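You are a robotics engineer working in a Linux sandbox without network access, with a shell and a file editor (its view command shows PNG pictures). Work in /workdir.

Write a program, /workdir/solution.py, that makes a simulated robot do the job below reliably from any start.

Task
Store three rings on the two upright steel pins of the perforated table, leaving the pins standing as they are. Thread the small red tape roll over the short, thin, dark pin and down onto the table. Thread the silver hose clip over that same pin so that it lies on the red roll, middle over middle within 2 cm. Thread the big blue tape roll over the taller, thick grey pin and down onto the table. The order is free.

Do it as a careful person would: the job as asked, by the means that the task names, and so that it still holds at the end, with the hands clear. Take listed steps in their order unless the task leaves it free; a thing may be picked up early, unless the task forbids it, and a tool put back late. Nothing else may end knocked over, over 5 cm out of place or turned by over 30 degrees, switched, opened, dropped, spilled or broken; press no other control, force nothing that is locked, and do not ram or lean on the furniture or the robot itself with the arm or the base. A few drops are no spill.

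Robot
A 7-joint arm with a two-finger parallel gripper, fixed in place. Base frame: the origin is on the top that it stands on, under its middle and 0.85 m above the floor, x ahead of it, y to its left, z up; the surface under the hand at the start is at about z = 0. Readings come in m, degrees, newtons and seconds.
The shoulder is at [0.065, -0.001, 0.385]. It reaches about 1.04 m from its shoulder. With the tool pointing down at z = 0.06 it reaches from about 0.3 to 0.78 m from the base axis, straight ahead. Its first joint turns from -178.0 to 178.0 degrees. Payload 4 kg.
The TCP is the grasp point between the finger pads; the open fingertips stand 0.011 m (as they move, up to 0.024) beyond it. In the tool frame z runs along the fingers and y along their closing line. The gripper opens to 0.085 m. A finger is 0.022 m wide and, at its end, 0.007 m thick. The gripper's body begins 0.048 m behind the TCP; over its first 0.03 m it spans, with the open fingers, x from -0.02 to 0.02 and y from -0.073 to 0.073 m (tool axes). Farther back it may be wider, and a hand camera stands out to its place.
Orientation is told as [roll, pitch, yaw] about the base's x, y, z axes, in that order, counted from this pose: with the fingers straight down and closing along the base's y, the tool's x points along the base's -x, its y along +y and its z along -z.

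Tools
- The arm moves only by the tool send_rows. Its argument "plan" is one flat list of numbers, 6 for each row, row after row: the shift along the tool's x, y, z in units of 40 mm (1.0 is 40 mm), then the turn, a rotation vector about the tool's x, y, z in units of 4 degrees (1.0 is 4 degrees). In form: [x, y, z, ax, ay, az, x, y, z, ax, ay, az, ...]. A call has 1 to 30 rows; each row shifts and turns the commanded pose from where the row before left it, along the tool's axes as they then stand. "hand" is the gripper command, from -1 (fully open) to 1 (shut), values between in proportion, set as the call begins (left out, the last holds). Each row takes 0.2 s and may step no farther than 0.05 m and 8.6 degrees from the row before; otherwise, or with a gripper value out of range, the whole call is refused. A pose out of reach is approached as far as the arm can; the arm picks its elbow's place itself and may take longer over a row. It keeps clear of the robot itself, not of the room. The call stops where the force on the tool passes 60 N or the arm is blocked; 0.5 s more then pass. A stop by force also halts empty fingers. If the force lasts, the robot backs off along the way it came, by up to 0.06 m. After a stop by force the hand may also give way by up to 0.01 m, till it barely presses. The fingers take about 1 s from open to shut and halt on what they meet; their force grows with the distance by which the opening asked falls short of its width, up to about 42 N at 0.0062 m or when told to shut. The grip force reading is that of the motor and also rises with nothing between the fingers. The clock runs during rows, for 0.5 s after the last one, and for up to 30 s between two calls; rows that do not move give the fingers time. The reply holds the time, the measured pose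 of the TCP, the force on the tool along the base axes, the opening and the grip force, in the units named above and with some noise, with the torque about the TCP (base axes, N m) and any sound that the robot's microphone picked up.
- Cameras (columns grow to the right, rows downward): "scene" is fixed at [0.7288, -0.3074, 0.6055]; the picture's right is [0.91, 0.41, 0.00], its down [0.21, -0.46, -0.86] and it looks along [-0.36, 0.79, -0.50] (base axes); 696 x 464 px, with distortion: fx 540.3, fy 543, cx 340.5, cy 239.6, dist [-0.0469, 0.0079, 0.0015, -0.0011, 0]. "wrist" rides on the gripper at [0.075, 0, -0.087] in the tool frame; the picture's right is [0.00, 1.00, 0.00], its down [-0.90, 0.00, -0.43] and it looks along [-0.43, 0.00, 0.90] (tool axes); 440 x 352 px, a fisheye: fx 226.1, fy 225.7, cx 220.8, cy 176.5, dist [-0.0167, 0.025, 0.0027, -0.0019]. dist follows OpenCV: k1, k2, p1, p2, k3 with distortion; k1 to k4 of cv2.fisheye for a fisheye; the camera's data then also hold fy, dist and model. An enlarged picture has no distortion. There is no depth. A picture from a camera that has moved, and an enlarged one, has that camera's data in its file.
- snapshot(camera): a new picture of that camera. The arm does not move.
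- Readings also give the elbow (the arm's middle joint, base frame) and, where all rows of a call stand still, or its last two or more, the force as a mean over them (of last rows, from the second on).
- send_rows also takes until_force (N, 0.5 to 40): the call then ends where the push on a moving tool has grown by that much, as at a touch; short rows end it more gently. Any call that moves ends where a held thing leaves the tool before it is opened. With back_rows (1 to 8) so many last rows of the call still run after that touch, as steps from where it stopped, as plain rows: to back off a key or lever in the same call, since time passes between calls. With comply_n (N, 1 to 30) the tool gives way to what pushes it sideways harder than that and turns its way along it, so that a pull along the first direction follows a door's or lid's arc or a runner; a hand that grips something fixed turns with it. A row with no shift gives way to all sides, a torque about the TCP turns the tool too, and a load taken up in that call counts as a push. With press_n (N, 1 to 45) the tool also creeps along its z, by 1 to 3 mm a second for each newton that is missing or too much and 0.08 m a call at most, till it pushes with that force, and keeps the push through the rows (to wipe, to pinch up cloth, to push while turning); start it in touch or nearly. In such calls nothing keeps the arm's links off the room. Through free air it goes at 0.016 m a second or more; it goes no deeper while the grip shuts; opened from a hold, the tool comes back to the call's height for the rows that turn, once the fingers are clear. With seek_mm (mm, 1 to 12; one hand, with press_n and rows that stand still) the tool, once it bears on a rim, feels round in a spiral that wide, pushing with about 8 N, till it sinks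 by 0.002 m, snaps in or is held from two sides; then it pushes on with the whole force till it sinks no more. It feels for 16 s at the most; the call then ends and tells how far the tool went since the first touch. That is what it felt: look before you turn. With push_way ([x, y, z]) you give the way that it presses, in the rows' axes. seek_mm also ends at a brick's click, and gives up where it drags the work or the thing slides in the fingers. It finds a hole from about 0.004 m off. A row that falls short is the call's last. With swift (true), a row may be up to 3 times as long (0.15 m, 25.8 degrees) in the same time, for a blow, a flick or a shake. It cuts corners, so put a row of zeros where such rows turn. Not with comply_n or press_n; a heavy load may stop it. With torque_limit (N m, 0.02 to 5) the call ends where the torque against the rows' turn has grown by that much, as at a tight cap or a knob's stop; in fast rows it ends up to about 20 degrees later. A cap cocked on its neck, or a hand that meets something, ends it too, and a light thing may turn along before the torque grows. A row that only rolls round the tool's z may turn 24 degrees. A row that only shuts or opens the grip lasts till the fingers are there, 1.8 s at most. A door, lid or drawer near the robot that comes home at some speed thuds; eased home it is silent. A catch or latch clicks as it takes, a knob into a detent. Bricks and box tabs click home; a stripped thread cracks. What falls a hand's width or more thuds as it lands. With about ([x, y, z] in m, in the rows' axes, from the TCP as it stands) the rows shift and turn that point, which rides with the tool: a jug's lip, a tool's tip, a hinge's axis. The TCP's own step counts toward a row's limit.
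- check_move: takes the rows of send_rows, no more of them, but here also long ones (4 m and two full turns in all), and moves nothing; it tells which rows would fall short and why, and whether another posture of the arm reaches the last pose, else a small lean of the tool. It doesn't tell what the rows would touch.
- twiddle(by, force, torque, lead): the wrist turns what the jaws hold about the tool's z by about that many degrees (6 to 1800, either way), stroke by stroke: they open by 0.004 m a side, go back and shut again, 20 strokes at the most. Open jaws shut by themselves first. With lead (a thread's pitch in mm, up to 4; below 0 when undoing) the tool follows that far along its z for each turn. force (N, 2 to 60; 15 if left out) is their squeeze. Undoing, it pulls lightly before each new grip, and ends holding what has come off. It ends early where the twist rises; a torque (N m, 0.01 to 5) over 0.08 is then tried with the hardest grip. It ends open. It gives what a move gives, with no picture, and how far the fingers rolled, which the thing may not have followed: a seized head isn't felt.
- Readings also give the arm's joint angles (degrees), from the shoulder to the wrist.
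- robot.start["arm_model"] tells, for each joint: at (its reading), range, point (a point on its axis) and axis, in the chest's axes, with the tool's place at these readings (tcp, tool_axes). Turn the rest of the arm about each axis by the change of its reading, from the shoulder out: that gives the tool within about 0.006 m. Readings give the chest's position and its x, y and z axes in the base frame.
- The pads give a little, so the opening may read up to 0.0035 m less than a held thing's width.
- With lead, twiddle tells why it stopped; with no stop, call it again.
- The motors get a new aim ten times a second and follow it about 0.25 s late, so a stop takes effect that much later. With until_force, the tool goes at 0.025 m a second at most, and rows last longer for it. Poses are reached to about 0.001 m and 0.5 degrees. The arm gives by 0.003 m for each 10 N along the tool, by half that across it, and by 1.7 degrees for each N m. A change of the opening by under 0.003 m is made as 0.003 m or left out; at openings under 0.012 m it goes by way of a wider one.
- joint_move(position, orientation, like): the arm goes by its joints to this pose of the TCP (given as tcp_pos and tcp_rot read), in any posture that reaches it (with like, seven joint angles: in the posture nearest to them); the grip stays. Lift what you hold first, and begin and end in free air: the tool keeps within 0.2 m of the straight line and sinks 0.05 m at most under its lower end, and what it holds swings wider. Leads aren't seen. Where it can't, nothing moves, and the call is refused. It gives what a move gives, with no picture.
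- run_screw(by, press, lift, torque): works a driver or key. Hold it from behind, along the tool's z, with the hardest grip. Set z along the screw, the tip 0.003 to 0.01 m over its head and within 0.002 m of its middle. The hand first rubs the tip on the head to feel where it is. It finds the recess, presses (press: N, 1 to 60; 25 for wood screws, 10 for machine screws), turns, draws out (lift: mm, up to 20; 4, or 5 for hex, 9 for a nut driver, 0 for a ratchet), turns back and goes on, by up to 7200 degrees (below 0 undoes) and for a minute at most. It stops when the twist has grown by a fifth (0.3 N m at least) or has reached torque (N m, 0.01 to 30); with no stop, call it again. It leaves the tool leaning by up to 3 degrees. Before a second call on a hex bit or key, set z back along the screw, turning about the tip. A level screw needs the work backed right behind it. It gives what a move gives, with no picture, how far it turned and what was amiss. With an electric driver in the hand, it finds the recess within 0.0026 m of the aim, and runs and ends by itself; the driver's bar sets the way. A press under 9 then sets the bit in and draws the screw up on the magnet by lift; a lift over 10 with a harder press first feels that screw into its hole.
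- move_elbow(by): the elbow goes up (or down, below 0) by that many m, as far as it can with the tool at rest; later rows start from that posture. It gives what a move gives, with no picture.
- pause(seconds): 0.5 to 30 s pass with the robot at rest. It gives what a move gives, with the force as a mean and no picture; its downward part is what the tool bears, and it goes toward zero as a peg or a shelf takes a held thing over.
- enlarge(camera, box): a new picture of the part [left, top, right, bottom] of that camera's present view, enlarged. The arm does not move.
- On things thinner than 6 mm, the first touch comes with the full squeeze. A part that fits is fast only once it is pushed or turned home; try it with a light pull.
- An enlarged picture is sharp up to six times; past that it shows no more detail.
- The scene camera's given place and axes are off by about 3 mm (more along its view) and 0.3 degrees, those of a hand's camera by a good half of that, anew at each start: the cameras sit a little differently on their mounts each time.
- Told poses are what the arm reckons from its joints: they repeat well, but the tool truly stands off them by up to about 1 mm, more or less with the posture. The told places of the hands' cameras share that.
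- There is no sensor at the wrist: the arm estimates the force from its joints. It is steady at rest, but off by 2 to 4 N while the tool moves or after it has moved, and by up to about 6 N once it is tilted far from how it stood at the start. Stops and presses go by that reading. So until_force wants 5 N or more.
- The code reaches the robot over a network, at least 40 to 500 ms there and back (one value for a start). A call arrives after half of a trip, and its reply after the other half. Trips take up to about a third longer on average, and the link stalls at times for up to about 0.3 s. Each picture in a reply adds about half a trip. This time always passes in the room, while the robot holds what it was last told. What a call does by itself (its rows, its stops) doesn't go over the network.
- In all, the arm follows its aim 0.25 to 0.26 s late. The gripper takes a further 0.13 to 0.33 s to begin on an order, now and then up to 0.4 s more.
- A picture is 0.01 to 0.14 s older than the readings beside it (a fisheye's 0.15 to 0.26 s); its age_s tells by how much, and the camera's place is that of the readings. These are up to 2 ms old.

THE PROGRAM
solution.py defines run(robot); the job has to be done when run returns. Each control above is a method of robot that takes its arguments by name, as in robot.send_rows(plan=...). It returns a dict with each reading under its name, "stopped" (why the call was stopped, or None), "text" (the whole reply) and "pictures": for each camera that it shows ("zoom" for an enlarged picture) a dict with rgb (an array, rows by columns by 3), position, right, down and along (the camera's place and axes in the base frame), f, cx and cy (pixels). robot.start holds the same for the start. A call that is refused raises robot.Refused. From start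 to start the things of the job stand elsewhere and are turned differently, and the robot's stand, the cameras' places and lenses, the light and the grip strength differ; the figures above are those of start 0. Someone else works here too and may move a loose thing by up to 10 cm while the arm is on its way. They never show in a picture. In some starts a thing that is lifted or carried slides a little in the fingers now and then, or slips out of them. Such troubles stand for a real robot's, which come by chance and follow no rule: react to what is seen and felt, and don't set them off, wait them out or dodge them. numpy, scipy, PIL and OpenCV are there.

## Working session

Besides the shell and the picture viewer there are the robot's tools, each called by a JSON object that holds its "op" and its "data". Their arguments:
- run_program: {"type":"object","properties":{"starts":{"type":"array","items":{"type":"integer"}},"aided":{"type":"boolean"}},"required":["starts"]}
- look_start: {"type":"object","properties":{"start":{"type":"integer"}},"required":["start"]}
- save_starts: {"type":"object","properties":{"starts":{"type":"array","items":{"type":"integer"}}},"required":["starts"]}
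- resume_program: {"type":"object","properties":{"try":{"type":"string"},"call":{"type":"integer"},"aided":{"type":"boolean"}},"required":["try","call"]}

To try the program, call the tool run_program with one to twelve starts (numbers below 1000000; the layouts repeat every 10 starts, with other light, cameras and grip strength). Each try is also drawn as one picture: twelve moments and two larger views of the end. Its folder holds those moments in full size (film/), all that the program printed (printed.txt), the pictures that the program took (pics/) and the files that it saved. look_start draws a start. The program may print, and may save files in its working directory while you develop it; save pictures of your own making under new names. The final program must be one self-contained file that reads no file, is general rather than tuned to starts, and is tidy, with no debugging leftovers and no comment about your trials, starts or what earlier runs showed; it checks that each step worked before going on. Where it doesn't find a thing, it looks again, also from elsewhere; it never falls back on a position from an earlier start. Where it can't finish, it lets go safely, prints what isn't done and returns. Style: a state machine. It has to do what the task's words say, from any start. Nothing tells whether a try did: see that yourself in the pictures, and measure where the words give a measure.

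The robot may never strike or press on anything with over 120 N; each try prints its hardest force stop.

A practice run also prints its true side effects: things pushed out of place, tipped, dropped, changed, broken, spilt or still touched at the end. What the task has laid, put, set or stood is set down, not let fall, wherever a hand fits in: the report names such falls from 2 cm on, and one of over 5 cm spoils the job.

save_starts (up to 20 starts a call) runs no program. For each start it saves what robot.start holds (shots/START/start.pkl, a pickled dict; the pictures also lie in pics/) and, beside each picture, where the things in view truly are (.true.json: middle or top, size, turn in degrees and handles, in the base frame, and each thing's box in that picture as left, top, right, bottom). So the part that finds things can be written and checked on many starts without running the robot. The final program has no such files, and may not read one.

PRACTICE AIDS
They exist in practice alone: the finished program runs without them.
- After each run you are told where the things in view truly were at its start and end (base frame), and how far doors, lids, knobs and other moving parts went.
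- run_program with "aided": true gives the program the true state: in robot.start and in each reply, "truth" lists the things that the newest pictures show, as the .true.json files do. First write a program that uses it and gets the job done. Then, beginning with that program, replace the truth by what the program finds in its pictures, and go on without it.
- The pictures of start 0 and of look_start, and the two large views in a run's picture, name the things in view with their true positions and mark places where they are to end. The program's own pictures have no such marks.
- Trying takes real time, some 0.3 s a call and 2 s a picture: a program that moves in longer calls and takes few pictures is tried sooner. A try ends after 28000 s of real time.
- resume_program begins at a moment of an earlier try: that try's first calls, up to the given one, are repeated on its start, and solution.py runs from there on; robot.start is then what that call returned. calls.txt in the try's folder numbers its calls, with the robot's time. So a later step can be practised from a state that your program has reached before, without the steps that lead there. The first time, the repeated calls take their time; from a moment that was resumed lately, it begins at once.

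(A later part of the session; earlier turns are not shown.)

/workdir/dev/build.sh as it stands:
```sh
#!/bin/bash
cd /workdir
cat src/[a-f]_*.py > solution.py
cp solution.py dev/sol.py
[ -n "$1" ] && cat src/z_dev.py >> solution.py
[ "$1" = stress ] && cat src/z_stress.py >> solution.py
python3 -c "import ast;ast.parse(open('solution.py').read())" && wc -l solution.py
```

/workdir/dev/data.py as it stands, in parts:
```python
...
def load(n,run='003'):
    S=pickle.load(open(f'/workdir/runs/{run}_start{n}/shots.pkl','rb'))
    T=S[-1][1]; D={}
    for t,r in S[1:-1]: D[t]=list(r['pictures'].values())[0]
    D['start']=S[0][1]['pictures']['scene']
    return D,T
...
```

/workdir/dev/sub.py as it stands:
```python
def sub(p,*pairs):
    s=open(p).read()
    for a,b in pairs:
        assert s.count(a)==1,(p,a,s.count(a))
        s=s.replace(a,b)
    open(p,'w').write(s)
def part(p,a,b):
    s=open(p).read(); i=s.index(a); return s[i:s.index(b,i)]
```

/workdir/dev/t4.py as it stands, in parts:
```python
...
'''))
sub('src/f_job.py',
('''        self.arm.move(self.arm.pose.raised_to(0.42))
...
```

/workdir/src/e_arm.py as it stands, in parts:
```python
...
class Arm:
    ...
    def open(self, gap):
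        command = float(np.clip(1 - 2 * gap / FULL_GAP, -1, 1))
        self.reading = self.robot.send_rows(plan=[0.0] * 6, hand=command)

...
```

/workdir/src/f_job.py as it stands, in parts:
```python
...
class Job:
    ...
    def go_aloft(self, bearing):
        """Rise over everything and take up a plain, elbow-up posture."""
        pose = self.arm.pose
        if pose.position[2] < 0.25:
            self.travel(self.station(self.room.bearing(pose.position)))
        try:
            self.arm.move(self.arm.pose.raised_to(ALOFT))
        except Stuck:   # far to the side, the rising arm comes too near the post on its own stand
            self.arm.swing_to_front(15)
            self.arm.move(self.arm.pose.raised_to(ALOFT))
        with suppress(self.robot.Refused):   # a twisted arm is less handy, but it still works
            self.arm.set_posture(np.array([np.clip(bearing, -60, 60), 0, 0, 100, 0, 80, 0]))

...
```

{"op": "save_starts", "data": {"starts": [1020,1021,1022,1023,1024,1025,1026,1027,1028,1029,1030,1031,1032,1033,1034,1035,1036,1037,1038,1039]}}

```text
shots/1020: start.pkl, pics/000_scene.true.json, pics/000_wrist.true.json
shots/1021: start.pkl, pics/000_scene.true.json, pics/000_wrist.true.json
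shots/1022: start.pkl, pics/000_scene.true.json, pics/000_wrist.true.json
shots/1023: start.pkl, pics/000_scene.true.json, pics/000_wrist.true.json
shots/1024: start.pkl, pics/000_scene.true.json, pics/000_wrist.true.json
shots/1025: start.pkl, pics/000_scene.true.json, pics/000_wrist.true.json
shots/1026: start.pkl, pics/000_scene.true.json, pics/000_wrist.true.json
shots/1027: start.pkl, pics/000_scene.true.json, pics/000_wrist.true.json
shots/1028: start.pkl, pics/000_scene.true.json, pics/000_wrist.true.json
shots/1029: start.pkl, pics/000_scene.true.json, pics/000_wrist.true.json
shots/1030: start.pkl, pics/000_scene.true.json, pics/000_wrist.true.json
shots/1031: start.pkl, pics/000_scene.true.json, pics/000_wrist.true.json
shots/1032: start.pkl, pics/000_scene.true.json, pics/000_wrist.true.json
shots/1033: start.pkl, pics/000_scene.true.json, pics/000_wrist.true.json
shots/1034: start.pkl, pics/000_scene.true.json, pics/000_wrist.true.json
shots/1035: start.pkl, pics/000_scene.true.json, pics/000_wrist.true.json
shots/1036: start.pkl, pics/000_scene.true.json, pics/000_wrist.true.json
shots/1037: start.pkl, pics/000_scene.true.json, pics/000_wrist.true.json
shots/1038: start.pkl, pics/000_scene.true.json, pics/000_wrist.true.json
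shots/1039: start.pkl, pics/000_scene.true.json, pics/000_wrist.true.json
```

{"op": "save_starts", "data": {"starts": [1040,1041,1042,1043,1044,1045,1046,1047,1048,1049,1050,1051,1052,1053,1054,1055,1056,1057,1058,1059]}}

```text
shots/1040: start.pkl, pics/000_scene.true.json, pics/000_wrist.true.json
shots/1041: start.pkl, pics/000_scene.true.json, pics/000_wrist.true.json
shots/1042: start.pkl, pics/000_scene.true.json, pics/000_wrist.true.json
shots/1043: start.pkl, pics/000_scene.true.json, pics/000_wrist.true.json
shots/1044: start.pkl, pics/000_scene.true.json, pics/000_wrist.true.json
shots/1045: start.pkl, pics/000_scene.true.json, pics/000_wrist.true.json
shots/1046: start.pkl, pics/000_scene.true.json, pics/000_wrist.true.json
shots/1047: start.pkl, pics/000_scene.true.json, pics/000_wrist.true.json
shots/1048: start.pkl, pics/000_scene.true.json, pics/000_wrist.true.json
shots/1049: start.pkl, pics/000_scene.true.json, pics/000_wrist.true.json
shots/1050: start.pkl, pics/000_scene.true.json, pics/000_wrist.true.json
shots/1051: start.pkl, pics/000_scene.true.json, pics/000_wrist.true.json
shots/1052: start.pkl, pics/000_scene.true.json, pics/000_wrist.true.json
shots/1053: start.pkl, pics/000_scene.true.json, pics/000_wrist.true.json
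shots/1054: start.pkl, pics/000_scene.true.json, pics/000_wrist.true.json
shots/1055: start.pkl, pics/000_scene.true.json, pics/000_wrist.true.json
shots/1056: start.pkl, pics/000_scene.true.json, pics/000_wrist.true.json
shots/1057: start.pkl, pics/000_scene.true.json, pics/000_wrist.true.json
shots/1058: start.pkl, pics/000_scene.true.json, pics/000_wrist.true.json
shots/1059: start.pkl, pics/000_scene.true.json, pics/000_wrist.true.json
```

{"op": "save_starts", "data": {"starts": [1060,1061,1062,1063,1064,1065,1066,1067,1068,1069,1070,1071,1072,1073,1074,1075,1076,1077,1078,1079]}}

```text
shots/1060: start.pkl, pics/000_scene.true.json, pics/000_wrist.true.json
shots/1061: start.pkl, pics/000_scene.true.json, pics/000_wrist.true.json
shots/1062: start.pkl, pics/000_scene.true.json, pics/000_wrist.true.json
shots/1063: start.pkl, pics/000_scene.true.json, pics/000_wrist.true.json
shots/1064: start.pkl, pics/000_scene.true.json, pics/000_wrist.true.json
shots/1065: start.pkl, pics/000_scene.true.json, pics/000_wrist.true.json
shots/1066: start.pkl, pics/000_scene.true.json, pics/000_wrist.true.json
shots/1067: start.pkl, pics/000_scene.true.json, pics/000_wrist.true.json
shots/1068: start.pkl, pics/000_scene.true.json, pics/000_wrist.true.json
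shots/1069: start.pkl, pics/000_scene.true.json, pics/000_wrist.true.json
shots/1070: start.pkl, pics/000_scene.true.json, pics/000_wrist.true.json
shots/1071: start.pkl, pics/000_scene.true.json, pics/000_wrist.true.json
shots/1072: start.pkl, pics/000_scene.true.json, pics/000_wrist.true.json
shots/1073: start.pkl, pics/000_scene.true.json, pics/000_wrist.true.json
shots/1074: start.pkl, pics/000_scene.true.json, pics/000_wrist.true.json
shots/1075: start.pkl, pics/000_scene.true.json, pics/000_wrist.true.json
shots/1076: start.pkl, pics/000_scene.true.json, pics/000_wrist.true.json
shots/1077: start.pkl, pics/000_scene.true.json, pics/000_wrist.true.json
shots/1078: start.pkl, pics/000_scene.true.json, pics/000_wrist.true.json
shots/1079: start.pkl, pics/000_scene.true.json, pics/000_wrist.true.json
```

{"op": "save_starts", "data": {"starts": [1080,1081,1082,1083,1084,1085,1086,1087,1088,1089,1090,1091,1092,1093,1094,1095,1096,1097,1098,1099]}}

```text
shots/1080: start.pkl, pics/000_scene.true.json, pics/000_wrist.true.json
shots/1081: start.pkl, pics/000_scene.true.json, pics/000_wrist.true.json
shots/1082: start.pkl, pics/000_scene.true.json, pics/000_wrist.true.json
shots/1083: start.pkl, pics/000_scene.true.json, pics/000_wrist.true.json
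shots/1084: start.pkl, pics/000_scene.true.json, pics/000_wrist.true.json
shots/1085: start.pkl, pics/000_scene.true.json, pics/000_wrist.true.json
shots/1086: start.pkl, pics/000_scene.true.json, pics/000_wrist.true.json
shots/1087: start.pkl, pics/000_scene.true.json, pics/000_wrist.true.json
shots/1088: start.pkl, pics/000_scene.true.json, pics/000_wrist.true.json
shots/1089: start.pkl, pics/000_scene.true.json, pics/000_wrist.true.json
shots/1090: start.pkl, pics/000_scene.true.json, pics/000_wrist.true.json
shots/1091: start.pkl, pics/000_scene.true.json, pics/000_wrist.true.json
shots/1092: start.pkl, pics/000_scene.true.json, pics/000_wrist.true.json
shots/1093: start.pkl, pics/000_scene.true.json, pics/000_wrist.true.json
shots/1094: start.pkl, pics/000_scene.true.json, pics/000_wrist.true.json
shots/1095: start.pkl, pics/000_scene.true.json, pics/000_wrist.true.json
shots/1096: start.pkl, pics/000_scene.true.json, pics/000_wrist.true.json
shots/1097: start.pkl, pics/000_scene.true.json, pics/000_wrist.true.json
shots/1098: start.pkl, pics/000_scene.true.json, pics/000_wrist.true.json
shots/1099: start.pkl, pics/000_scene.true.json, pics/000_wrist.true.json
```

```bash
cd /workdir && python3 - <<'EOF'
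import pickle,glob,numpy as np
R=[]
for d in glob.glob('shots/*/start.pkl'):
    s=pickle.load(open(d,'rb'))
    R.append((int(d.split('/')[1]),*s['tcp_pos'],*s['joint angles']))
R=np.array(R); print(len(R))
np.set_printoptions(suppress=True,precision=2,linewidth=150)
names='x y z q1 q2 q3 q4 q5 q6 q7'.split()
seen=set()
for i,n in enumerate(names,1):
    o=np.argsort(R[:,i])
    for j in [*o[:2],*o[-2:]]:
        if j not in seen: print(n,R[j]); seen.add(j)
print(R[(R[:,4]>84)|(R[:,5]<0)])
EOF
```

```text
130
x [1052.      0.03    0.46    0.35   89.4    23.6    -6.9    87.3     3.     69.2    83.3 ]
x [1069.      0.03    0.46    0.39   90.9    21.9    -4.5    82.6     1.7    75.6    84.5 ]
x [ 190.      0.56   -0.02    0.36   24.5    33.1    47.     79.6   -24.1    77.6  -157.1 ]
x [1035.      0.57   -0.03    0.33   24.3    35.8    47.7    81.5   -26.7    74.4  -154.8 ]
y [1078.      0.54   -0.07    0.36   22.2    31.7    50.7    83.3   -24.7    76.7  -149.9 ]
y [ 120.      0.56   -0.05    0.36   21.4    32.9    47.4    79.3   -24.1    78.1  -153.9 ]
y [160.     0.12   0.5    0.31  79.4   31.3   -5.7   83.     3.3   65.9   94.4 ]
y [1077.      0.18    0.51    0.29   80.     35.1     4.8    80.1    -3.1    64.9   105.2 ]
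z [1080.      0.2     0.46    0.29   69.1    30.     -5.5    88.3     3.2    61.8   104.8 ]
z [1005.      0.47    0.09    0.4   -29.3    29.8   -66.8    87.9    27.6    80.6   140.7 ]
z [1046.      0.42    0.1     0.4   -34.7    22.9   -70.8    96.4    22.2    76.7   140.  ]
q1 [1017.      0.46    0.03    0.39  -40.1    25.9   -64.4    92.8    23.9    76.6   152.2 ]
q1 [  2.     0.46   0.02   0.34 -38.8   27.   -59.4   98.3   24.8   69.   153.  ]
q1 [  6.     0.43   0.01   0.39 122.8  -41.3   80.7  101.6   40.9   87.4  132.6 ]
q2 [1054.      0.3     0.29    0.39   45.6    11.5    -6.     96.8     1.3    71.8   128.  ]
q2 [150.     0.54   0.01   0.3  -33.8   43.4  -62.7   86.4   39.4   74.3  146.8 ]
q2 [1079.      0.55    0.03    0.31  -30.3    43.5   -63.     84.5    39.2    76.    144.3 ]
q4 [1025.      0.49    0.32    0.34   30.4    34.3   -11.2    72.      6.6    74.4   138.5 ]
q4 [1060.      0.43    0.33    0.39   39.     26.8    -3.9    74.5     1.8    78.7   137.2 ]
q4 [1056.      0.4     0.14    0.31  -14.1    21.7   -48.2   108.     19.     58.7   137.9 ]
q4 [1093.      0.42    0.11    0.29  -20.8    24.7   -50.5   108.1    22.4    57.6   140.5 ]
q6 [10.    0.12  0.42  0.29 76.4  23.2  -7.4  99.4   3.4  57.6  95.  ]
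q7 [1076.      0.54    0.01    0.34  -30.5    37.6   -56.6    82.2    31.6    76.9   152.5 ]
[[1073.      0.08    0.45    0.36   84.1    21.9    -4.7    87.      1.9    71.2    90.9 ]
 [1068.      0.07    0.45    0.37   85.6    22.1    -4.7    86.5     1.8    71.6    89.4 ]
 [   9.      0.04    0.45    0.34   89.     22.2    -5.7    91.3     2.3    66.5    84.9 ]
 [1069.      0.03    0.46    0.39   90.9    21.9    -4.5    82.6     1.7    75.6    84.5 ]
 [   6.      0.43    0.01    0.39  122.8   -41.3    80.7   101.6    40.9    87.4   132.6 ]
 [ 100.      0.08    0.49    0.37   90.3    25.6     5.     80.     -2.2    74.5    94.8 ]
 [1052.      0.03    0.46    0.35   89.4    23.6    -6.9    87.3     3.     69.2    83.3 ]
 [1049.      0.04    0.46    0.37   89.2    22.4    -4.7    85.3     1.8    72.5    86.  ]
 [1084.      0.06    0.46    0.31   84.5    25.7    -8.4    92.8     4.1    61.8    86.  ]
 [  12.      0.04    0.46    0.3    87.5    26.7    -7.9    93.3     4.     60.3    83.4 ]
 [   1.      0.07    0.45    0.38   85.     21.4    -4.2    85.4     1.6    73.1    90.6 ]]
```

{"op": "run_program", "data": {"starts": [100,6,1052,1069,1077,1078,1035,1017,1046,1093], "aided": false}}

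```text
start 100: the program ran to its end; ended at 306 s after 149 calls; force stops 0; side effects: none; picture: runs/027_start100/film.png
truly, at the start (base frame, m): insulating tape middle [0.542, 0.24, 0.01], turned -17.0 degrees; short stop pin middle [0.5, 0.4, 0.005], turned 90.0 degrees; hose clip middle [0.616, 0.572, 0.006], turned -178.0 degrees; masking tape middle [0.635, 0.465, 0.013], turned -79.0 degrees; long stop pin middle [0.35, 0.55, 0.023], turned 90.0 degrees; worn copper nozzle middle [0.091, 0.543, 0.04], turned -59.0 degrees; touch sensor switch middle [0.196, 0.614, 0.072], slid to 0.0 (shut 0.0, open 0.012); laser cladding head middle [0.214, 0.617, 0.042], turned -59.0 degrees; flange nut middle [0.05, 0.25, 0.052], turned 90.0 degrees; strap clamp middle [0.041, 0.248, 0.014], turned 102.0 degrees; fibre dust cap middle [0.309, 0.676, 0.04], turned -59.0 degrees
truly, at the end (base frame, m): insulating tape middle [0.501, 0.401, 0.01], turned -2.0 degrees; short stop pin middle [0.5, 0.4, 0.005], turned 90.0 degrees; hose clip middle [0.499, 0.406, 0.025], turned -170.0 degrees; masking tape middle [0.36, 0.54, 0.013], turned -51.0 degrees; long stop pin middle [0.35, 0.55, 0.023], turned 90.0 degrees; fibre dust cap middle [0.309, 0.676, 0.04], turned -59.0 degrees; touch sensor switch middle [0.196, 0.614, 0.072], slid to 0.0 (shut 0.0, open 0.012); laser cladding head middle [0.214, 0.617, 0.042], turned -59.0 degrees; worn copper nozzle middle [0.091, 0.543, 0.04], turned -59.0 degrees; grey metal block middle [0.315, 0.166, 0.144], turned 90.0 degrees; steel base plate middle [0.284, 0.169, 0.01], turned 90.0 degrees; flange nut middle [0.05, 0.25, 0.052], turned 90.0 degrees
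truly, parts that move: touch sensor switch slides from 0 (shut) to 12 (open) mm: 0 at the start, 0 to 0 on the way, 0 at the end
All three rings are stored on their pins.

start 6: the program ran to its end; ended at 352 s after 166 calls; force stops 0; side effects: none; picture: runs/027_start6/film.png
truly, at the start (base frame, m): insulating tape middle [0.564, 0.199, 0.01], turned 109.0 degrees; short stop pin middle [0.5, 0.4, 0.005], turned 90.0 degrees; hose clip middle [0.572, 0.413, 0.006], turned -175.0 degrees; masking tape middle [0.513, 0.572, 0.013], turned -103.0 degrees; long stop pin middle [0.35, 0.55, 0.023], turned 90.0 degrees; grey metal block middle [0.315, 0.166, 0.144], turned 90.0 degrees; steel base plate middle [0.284, 0.169, 0.01], turned 90.0 degrees; nozzle tray middle [0.59, -0.16, 0.007], turned 92.0 degrees
truly, at the end (base frame, m): insulating tape middle [0.5, 0.4, 0.01], turned 126.0 degrees; short stop pin middle [0.5, 0.4, 0.005], turned 90.0 degrees; hose clip middle [0.499, 0.404, 0.025], turned -171.0 degrees; masking tape middle [0.345, 0.538, 0.013], turned -89.0 degrees; long stop pin middle [0.35, 0.55, 0.023], turned 90.0 degrees; fibre dust cap middle [0.309, 0.676, 0.04], turned -59.0 degrees; touch sensor switch middle [0.196, 0.614, 0.072], slid to 0.0 (shut 0.0, open 0.012); laser cladding head middle [0.214, 0.617, 0.042], turned -59.0 degrees; worn copper nozzle middle [0.091, 0.543, 0.04], turned -59.0 degrees; grey metal block middle [0.315, 0.166, 0.144], turned 90.0 degrees; steel base plate middle [0.284, 0.169, 0.01], turned 90.0 degrees
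truly, parts that move: touch sensor switch slides from 0 (shut) to 12 (open) mm: 0 at the start, 0 to 0 on the way, 0 at the end
Step CARRY was cut short: stopped in row 6: the held thing left the tool; the commanded pose is now the measured one
All three rings are stored on their pins.

start 1052: the program ran to its end; ended at 291 s after 153 calls; force stops 0; side effects: none; picture: runs/027_start1052/film.png
truly, at the start (base frame, m): insulating tape middle [0.588, 0.427, 0.01], turned -147.0 degrees; short stop pin middle [0.5, 0.4, 0.005], turned 90.0 degrees; hose clip middle [0.442, 0.601, 0.006], turned 180.0 degrees; masking tape middle [0.672, 0.287, 0.013], turned -15.0 degrees; long stop pin middle [0.35, 0.55, 0.023], turned 90.0 degrees; worn copper nozzle middle [0.091, 0.543, 0.04], turned -59.0 degrees; touch sensor switch middle [0.196, 0.614, 0.072], slid to 0.0 (shut 0.0, open 0.012); flange nut middle [0.05, 0.25, 0.052], turned 90.0 degrees; laser cladding head middle [0.214, 0.617, 0.042], turned -59.0 degrees; strap clamp middle [0.041, 0.248, 0.014], turned 102.0 degrees
truly, at the end (base frame, m): insulating tape middle [0.501, 0.401, 0.01], turned -125.0 degrees; short stop pin middle [0.5, 0.4, 0.005], turned 90.0 degrees; hose clip middle [0.501, 0.405, 0.025], turned 170.0 degrees; masking tape middle [0.361, 0.542, 0.013], turned 27.0 degrees; long stop pin middle [0.35, 0.55, 0.023], turned 90.0 degrees; fibre dust cap middle [0.309, 0.676, 0.04], turned -59.0 degrees; touch sensor switch middle [0.196, 0.614, 0.072], slid to 0.0 (shut 0.0, open 0.012); laser cladding head middle [0.214, 0.617, 0.042], turned -59.0 degrees; worn copper nozzle middle [0.091, 0.543, 0.04], turned -59.0 degrees; grey metal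 block middle [0.315, 0.166, 0.144], turned 90.0 degrees; steel base plate middle [0.284, 0.169, 0.01], turned 90.0 degrees; flange nut middle [0.05, 0.25, 0.052], turned 90.0 degrees
truly, parts that move: touch sensor switch slides from 0 (shut) to 12 (open) mm: 0 at the start, 0 to 0 on the way, 0 at the end
All three rings are stored on their pins.

start 1069: the program ran to its end; ended at 268 s after 144 calls; force stops 0; side effects: none; picture: runs/027_start1069/film.png
truly, at the start (base frame, m): insulating tape middle [0.565, 0.215, 0.01], turned -173.0 degrees; short stop pin middle [0.5, 0.4, 0.005], turned 90.0 degrees; hose clip middle [0.439, 0.663, 0.006], turned -61.0 degrees; masking tape middle [0.611, 0.471, 0.013], turned -49.0 degrees; long stop pin middle [0.35, 0.55, 0.023], turned 90.0 degrees; worn copper nozzle middle [0.091, 0.543, 0.04], turned -59.0 degrees; touch sensor switch middle [0.196, 0.614, 0.072], slid to 0.0 (shut 0.0, open 0.012); flange nut middle [0.05, 0.25, 0.052], turned 90.0 degrees; laser cladding head middle [0.214, 0.617, 0.042], turned -59.0 degrees; strap clamp middle [0.041, 0.248, 0.014], turned 102.0 degrees
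truly, at the end (base frame, m): insulating tape middle [0.5, 0.4, 0.01], turned -154.0 degrees; short stop pin middle [0.5, 0.4, 0.005], turned 90.0 degrees; hose clip middle [0.497, 0.401, 0.025], turned -114.0 degrees; masking tape middle [0.361, 0.543, 0.013], turned -17.0 degrees; long stop pin middle [0.35, 0.55, 0.023], turned 90.0 degrees; fibre dust cap middle [0.309, 0.676, 0.04], turned -59.0 degrees; touch sensor switch middle [0.196, 0.614, 0.072], slid to 0.0 (shut 0.0, open 0.012); laser cladding head middle [0.214, 0.617, 0.042], turned -59.0 degrees; worn copper nozzle middle [0.091, 0.543, 0.04], turned -59.0 degrees; grey metal block middle [0.316, 0.166, 0.144], turned 90.0 degrees; steel base plate middle [0.284, 0.169, 0.01], turned 90.0 degrees; flange nut middle [0.05, 0.25, 0.052], turned 90.0 degrees
truly, parts that move: touch sensor switch slides from 0 (shut) to 12 (open) mm: 0 at the start, 0 to 0 on the way, 0 at the end
All three rings are stored on their pins.

start 1077: the program ran to its end; ended at 297 s after 146 calls; force stops 0; side effects: none; picture: runs/027_start1077/film.png
truly, at the start (base frame, m): insulating tape middle [0.627, 0.114, 0.01], turned 112.0 degrees; short stop pin middle [0.5, 0.4, 0.005], turned 90.0 degrees; hose clip middle [0.489, 0.608, 0.006], turned -45.0 degrees; masking tape middle [0.638, 0.427, 0.013], turned -160.0 degrees; long stop pin middle [0.35, 0.55, 0.023], turned 90.0 degrees; touch sensor switch middle [0.196, 0.614, 0.072], slid to 0.0 (shut 0.0, open 0.012); worn copper nozzle middle [0.091, 0.543, 0.04], turned -59.0 degrees; laser cladding head middle [0.214, 0.617, 0.042], turned -59.0 degrees; fibre dust cap middle [0.309, 0.676, 0.04], turned -59.0 degrees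; flange nut middle [0.05, 0.25, 0.052], turned 90.0 degrees; grey metal block middle [0.315, 0.166, 0.144], turned 90.0 degrees; strap clamp middle [0.041, 0.248, 0.014], turned 102.0 degrees
truly, at the end (base frame, m): insulating tape middle [0.5, 0.401, 0.01], turned 143.0 degrees; short stop pin middle [0.5, 0.4, 0.005], turned 90.0 degrees; hose clip middle [0.496, 0.401, 0.025], turned -97.0 degrees; masking tape middle [0.36, 0.545, 0.013], turned -137.0 degrees; long stop pin middle [0.35, 0.55, 0.023], turned 90.0 degrees; fibre dust cap middle [0.309, 0.676, 0.04], turned -59.0 degrees; touch sensor switch middle [0.196, 0.614, 0.072], slid to 0.0 (shut 0.0, open 0.012); laser cladding head middle [0.214, 0.617, 0.042], turned -59.0 degrees; worn copper nozzle middle [0.091, 0.543, 0.04], turned -59.0 degrees; grey metal block middle [0.315, 0.166, 0.144], turned 90.0 degrees; steel base plate middle [0.284, 0.169, 0.01], turned 90.0 degrees; flange nut middle [0.05, 0.25, 0.052], turned 90.0 degrees
truly, parts that move: touch sensor switch slides from 0 (shut) to 12 (open) mm: 0 at the start, 0 to 0 on the way, 0 at the end
All three rings are stored on their pins.

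start 1078: the program ran to its end; ended at 273 s after 144 calls; force stops 0; side effects: none; picture: runs/027_start1078/film.png
truly, at the start (base frame, m): insulating tape middle [0.56, 0.091, 0.01], turned -87.0 degrees; short stop pin middle [0.5, 0.4, 0.005], turned 90.0 degrees; hose clip middle [0.502, 0.46, 0.006], turned 131.0 degrees; masking tape middle [0.655, 0.478, 0.013], turned -170.0 degrees; long stop pin middle [0.35, 0.55, 0.023], turned 90.0 degrees; new copper nozzle middle [0.591, -0.205, 0.033], turned 90.0 degrees; nozzle tray middle [0.59, -0.16, 0.007], turned 92.0 degrees; grey metal block middle [0.315, 0.166, 0.144], turned 90.0 degrees; dusting brush middle [0.422, -0.268, 0.008], turned -180.0 degrees
truly, at the end (base frame, m): insulating tape middle [0.5, 0.399, 0.01], turned -54.0 degrees; short stop pin middle [0.5, 0.4, 0.005], turned 90.0 degrees; hose clip middle [0.504, 0.404, 0.025], turned 127.0 degrees; masking tape middle [0.36, 0.542, 0.013], turned -143.0 degrees; long stop pin middle [0.35, 0.55, 0.023], turned 90.0 degrees; fibre dust cap middle [0.309, 0.676, 0.04], turned -59.0 degrees; touch sensor switch middle [0.196, 0.614, 0.072], slid to 0.0 (shut 0.0, open 0.012); laser cladding head middle [0.214, 0.617, 0.042], turned -59.0 degrees; worn copper nozzle middle [0.091, 0.543, 0.04], turned -59.0 degrees; grey metal block middle [0.315, 0.166, 0.144], turned 90.0 degrees; steel base plate middle [0.284, 0.169, 0.01], turned 90.0 degrees; flange nut middle [0.05, 0.25, 0.052], turned 90.0 degrees
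truly, parts that move: touch sensor switch slides from 0 (shut) to 12 (open) mm: 0 at the start, 0 to 0 on the way, 0 at the end
All three rings are stored on their pins.

start 1035: the program ran to its end; ended at 297 s after 164 calls; force stops 0; side effects: none; picture: runs/027_start1035/film.png
truly, at the start (base frame, m): insulating tape middle [0.514, 0.178, 0.01], turned 163.0 degrees; short stop pin middle [0.5, 0.4, 0.005], turned 90.0 degrees; hose clip middle [0.561, 0.659, 0.006], turned 92.0 degrees; masking tape middle [0.616, 0.445, 0.013], turned 142.0 degrees; long stop pin middle [0.35, 0.55, 0.023], turned 90.0 degrees; nozzle tray middle [0.59, -0.16, 0.007], turned 92.0 degrees; new copper nozzle middle [0.591, -0.205, 0.033], turned 90.0 degrees; grey metal block middle [0.315, 0.166, 0.144], turned 90.0 degrees; dusting brush middle [0.422, -0.268, 0.008], turned -180.0 degrees
truly, at the end (base frame, m): insulating tape middle [0.5, 0.4, 0.01], turned -177.0 degrees; short stop pin middle [0.5, 0.4, 0.005], turned 90.0 degrees; hose clip middle [0.504, 0.399, 0.025], turned 63.0 degrees; masking tape middle [0.361, 0.542, 0.013], turned 170.0 degrees; long stop pin middle [0.35, 0.55, 0.023], turned 90.0 degrees; fibre dust cap middle [0.309, 0.676, 0.04], turned -59.0 degrees; touch sensor switch middle [0.196, 0.614, 0.072], slid to 0.0 (shut 0.0, open 0.012); laser cladding head middle [0.214, 0.617, 0.042], turned -59.0 degrees; worn copper nozzle middle [0.091, 0.543, 0.04], turned -59.0 degrees; grey metal block middle [0.315, 0.166, 0.144], turned 90.0 degrees; steel base plate middle [0.284, 0.169, 0.01], turned 90.0 degrees; flange nut middle [0.05, 0.25, 0.052], turned 90.0 degrees
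truly, parts that move: touch sensor switch slides from 0 (shut) to 12 (open) mm: 0 at the start, 0 to 0 on the way, 0 at the end
Step GRIP was cut short: the ring is not in the fingers
All three rings are stored on their pins.

start 1017: the program ran to its end; ended at 254 s after 145 calls; force stops 0; side effects: none; picture: runs/027_start1017/film.png
truly, at the start (base frame, m): insulating tape middle [0.627, 0.114, 0.01], turned 112.0 degrees; short stop pin middle [0.5, 0.4, 0.005], turned 90.0 degrees; hose clip middle [0.489, 0.608, 0.006], turned -45.0 degrees; masking tape middle [0.638, 0.427, 0.013], turned -160.0 degrees; long stop pin middle [0.35, 0.55, 0.023], turned 90.0 degrees; grey metal block middle [0.315, 0.166, 0.144], turned 90.0 degrees; steel base plate middle [0.284, 0.169, 0.01], turned 90.0 degrees; nozzle tray middle [0.59, -0.16, 0.007], turned 92.0 degrees
truly, at the end (base frame, m): insulating tape middle [0.501, 0.401, 0.01], turned 144.0 degrees; short stop pin middle [0.5, 0.4, 0.005], turned 90.0 degrees; hose clip middle [0.498, 0.396, 0.025], turned -24.0 degrees; masking tape middle [0.361, 0.543, 0.013], turned -134.0 degrees; long stop pin middle [0.35, 0.55, 0.023], turned 90.0 degrees; fibre dust cap middle [0.309, 0.676, 0.04], turned -59.0 degrees; touch sensor switch middle [0.196, 0.614, 0.072], slid to 0.0 (shut 0.0, open 0.012); laser cladding head middle [0.214, 0.617, 0.042], turned -59.0 degrees; worn copper nozzle middle [0.091, 0.543, 0.04], turned -59.0 degrees; grey metal block middle [0.315, 0.166, 0.144], turned 90.0 degrees; steel base plate middle [0.284, 0.169, 0.01], turned 90.0 degrees
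truly, parts that move: touch sensor switch slides from 0 (shut) to 12 (open) mm: 0 at the start, 0 to 0 on the way, 0 at the end
All three rings are stored on their pins.

start 1046: the program ran to its end; ended at 251 s after 145 calls; force stops 0; side effects: none; picture: runs/027_start1046/film.png
truly, at the start (base frame, m): insulating tape middle [0.564, 0.199, 0.01], turned 109.0 degrees; short stop pin middle [0.5, 0.4, 0.005], turned 90.0 degrees; hose clip middle [0.572, 0.413, 0.006], turned -175.0 degrees; masking tape middle [0.513, 0.572, 0.013], turned -103.0 degrees; long stop pin middle [0.35, 0.55, 0.023], turned 90.0 degrees; grey metal block middle [0.315, 0.166, 0.144], turned 90.0 degrees; steel base plate middle [0.284, 0.169, 0.01], turned 90.0 degrees
truly, at the end (base frame, m): insulating tape middle [0.501, 0.401, 0.01], turned 137.0 degrees; short stop pin middle [0.5, 0.4, 0.005], turned 90.0 degrees; hose clip middle [0.5, 0.405, 0.025], turned -170.0 degrees; masking tape middle [0.363, 0.543, 0.013], turned -90.0 degrees; long stop pin middle [0.35, 0.55, 0.023], turned 90.0 degrees; fibre dust cap middle [0.309, 0.676, 0.04], turned -59.0 degrees; touch sensor switch middle [0.196, 0.614, 0.072], slid to 0.0 (shut 0.0, open 0.012); laser cladding head middle [0.214, 0.617, 0.042], turned -59.0 degrees; worn copper nozzle middle [0.091, 0.543, 0.04], turned -59.0 degrees; grey metal block middle [0.315, 0.166, 0.144], turned 90.0 degrees; steel base plate middle [0.284, 0.169, 0.01], turned 90.0 degrees; flange nut middle [0.05, 0.25, 0.052], turned 90.0 degrees
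truly, parts that move: touch sensor switch slides from 0 (shut) to 12 (open) mm: 0 at the start, 0 to 0 on the way, 0 at the end
All three rings are stored on their pins.

start 1093: the program ran to its end; ended at 281 s after 157 calls; force stops 0; side effects: none; picture: runs/027_start1093/film.png
truly, at the start (base frame, m): insulating tape middle [0.57, 0.09, 0.01], turned 174.0 degrees; short stop pin middle [0.5, 0.4, 0.005], turned 90.0 degrees; hose clip middle [0.556, 0.641, 0.006], turned 148.0 degrees; masking tape middle [0.64, 0.466, 0.013], turned -159.0 degrees; long stop pin middle [0.35, 0.55, 0.023], turned 90.0 degrees; grey metal block middle [0.316, 0.166, 0.144], turned 90.0 degrees; steel base plate middle [0.284, 0.169, 0.01], turned 90.0 degrees; nozzle tray middle [0.59, -0.16, 0.007], turned 92.0 degrees; new copper nozzle middle [0.591, -0.205, 0.033], turned 90.0 degrees
truly, at the end (base frame, m): insulating tape middle [0.501, 0.402, 0.01], turned -152.0 degrees; short stop pin middle [0.5, 0.4, 0.005], turned 90.0 degrees; hose clip middle [0.505, 0.401, 0.025], turned 103.0 degrees; masking tape middle [0.361, 0.545, 0.013], turned -134.0 degrees; long stop pin middle [0.35, 0.55, 0.023], turned 90.0 degrees; fibre dust cap middle [0.309, 0.676, 0.04], turned -59.0 degrees; touch sensor switch middle [0.196, 0.614, 0.072], slid to 0.0 (shut 0.0, open 0.012); laser cladding head middle [0.214, 0.617, 0.042], turned -59.0 degrees; worn copper nozzle middle [0.091, 0.543, 0.04], turned -59.0 degrees; grey metal block middle [0.316, 0.166, 0.144], turned 90.0 degrees; steel base plate middle [0.284, 0.169, 0.01], turned 90.0 degrees; flange nut middle [0.05, 0.25, 0.052], turned 90.0 degrees
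truly, parts that move: touch sensor switch slides from 0 (shut) to 12 (open) mm: 0 at the start, 0 to 0 on the way, 0 at the end
All three rings are stored on their pins.
```

View /workdir/runs/027_start6/film.png

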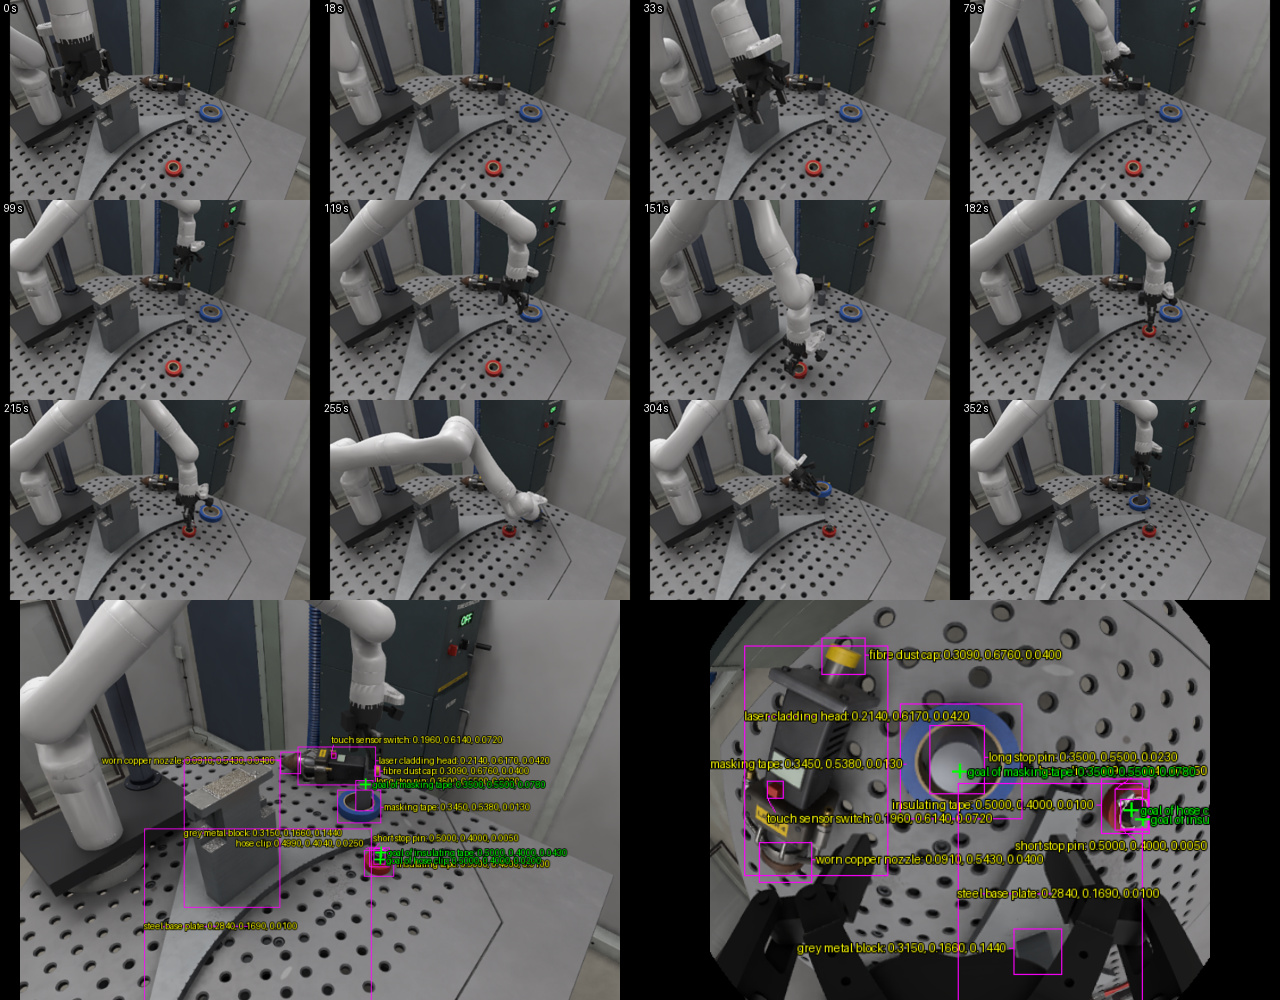

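```bash
cd /workdir && python3 - <<'EOF'
import sys; sys.path.insert(0,'dev')
from sub import sub
sub('src/f_job.py',('''# far to the side, the rising arm comes too near the post on its own stand''','''# far to the side, the post on the robot's stand can be in the arm's way'''))
EOF
dev/build.sh; grep -n "#" solution.py | grep -v "^[0-9]*:# ---\|# ----" | cut -c1-140; grep -n -i "trial\|earlier run\|start [0-9]\|debug\|todo" solution.py; md5sum solution.py
```

```text
1514 solution.py
21:LEVEL = np.eye(2, 3)   # the base's x and y axes
33:    rims: tuple          # radii of the circles that show on its top face
34:    tint: tuple = None   # weights of red, green and blue that single out its colour
52:HOUSING_REACH = 0.030    # from the clip's middle to the far side of its screw housing
61:    housing: np.ndarray = None   # unit vector towards the clip's screw housing
157:SURE = 0.6            # least outline score of a sighting that is believed
158:LEANING = 20          # tilt from which a single view can be read in two ways
159:HIGHEST_REST = 0.030  # a loose ring lies on the table or on something about as low as a roll
160:DEEPEST_DIP = 0.007   # how far a ring may seem to sink into what it lies on
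344:        scores -= 25 * np.maximum(0, -0.001 - shape.lowest(tops, axes))   # not inside the table
494:RELEASE_SLACK = {RED: 0.010, CLIP: 0.010, BLUE: 0.005}   # how much the fingers open to let go
595:        self.berths = []         # where rings have lain on the bare table
596:        self.failed_poses = []   # to be avoided from now on
668:        # The wrist works well when it is bent inwards or sideways, not straight or backwards.
681:SPANNED = (RED, CLIP)   # these fit between the fingers; the blue roll is pinched by its wall
841:TOOL_AT_ZERO = np.diag([-1.0, 1.0, -1.0])   # the tool's axes at zero roll, pitch and yaw
970:    SURVEY = auto()      # sweep the camera over the table and map it
971:    FIND_PINS = auto()   # measure both pins, and with them the camera's mount
972:    CHOOSE = auto()      # take up the next ring that is not stored
973:    LOCATE = auto()      # look closely where the ring should be
974:    SEARCH = auto()      # look for it further afield
975:    RIGHT = auto()       # pick it up to lay it flat, if it leans or stands on edge
976:    REACH = auto()       # bring the open fingers around it
977:    GRIP = auto()        # shut them and lift it
978:    CARRY = auto()       # bring it over its pin
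979:    THREAD = auto()      # lower it until the pin is through
980:    SEAT = auto()        # lower it until it bears
981:    RELEASE = auto()     # let go and withdraw
982:    PUT_DOWN = auto()    # lay it on a free spot instead
983:    RECOVER = auto()     # get clear after a slip or a stopped move
984:    REVIEW = auto()      # inspect all that is stored
985:    FINISH = auto()      # leave the hand empty and clear, and report
990:MAX_PICKS = 20        # for each ring
991:MAX_SETBACKS = 3      # for each ring: times that it is not found or cannot be gripped
992:MAX_MISHAPS = 40      # slips and stopped moves in all
993:ALOFT = 0.42          # height of the TCP at which the arm may change its posture
994:CARRY_HEIGHT = 0.035  # of a ring's foot over the table
995:HOVER_GAP = 0.012     # of a ring's foot over its pin
998:# Ways to look at a thing, as (lean of the tool, slant of the line of sight).
1014:        self.ring = None         # the ring in work
1015:        self.parking = False     # whether it is only being moved out of the way
1016:        self.planned = None      # how it should sit in the fingers
1017:        self.hold = None         # how it does, while it is gripped
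1018:        self.origin = None       # the pose at which it was gripped
1019:        self.heading = 0.0       # of the tool at the pin
1020:        self.alignments = 0      # over the pin with this grip
1027:            except Exception as trouble:   # whatever cuts a step short: get clear, look again
1047:        except Stuck:   # far to the side, the post on the robot's stand can be in the arm's way
1050:        with suppress(self.robot.Refused):   # a twisted arm is less handy, but it still works
1442:            self.measure_hold(0.3)   # the pin hides part of the ring
a37f289e4affbfe2e952930a680588f6  solution.py
```

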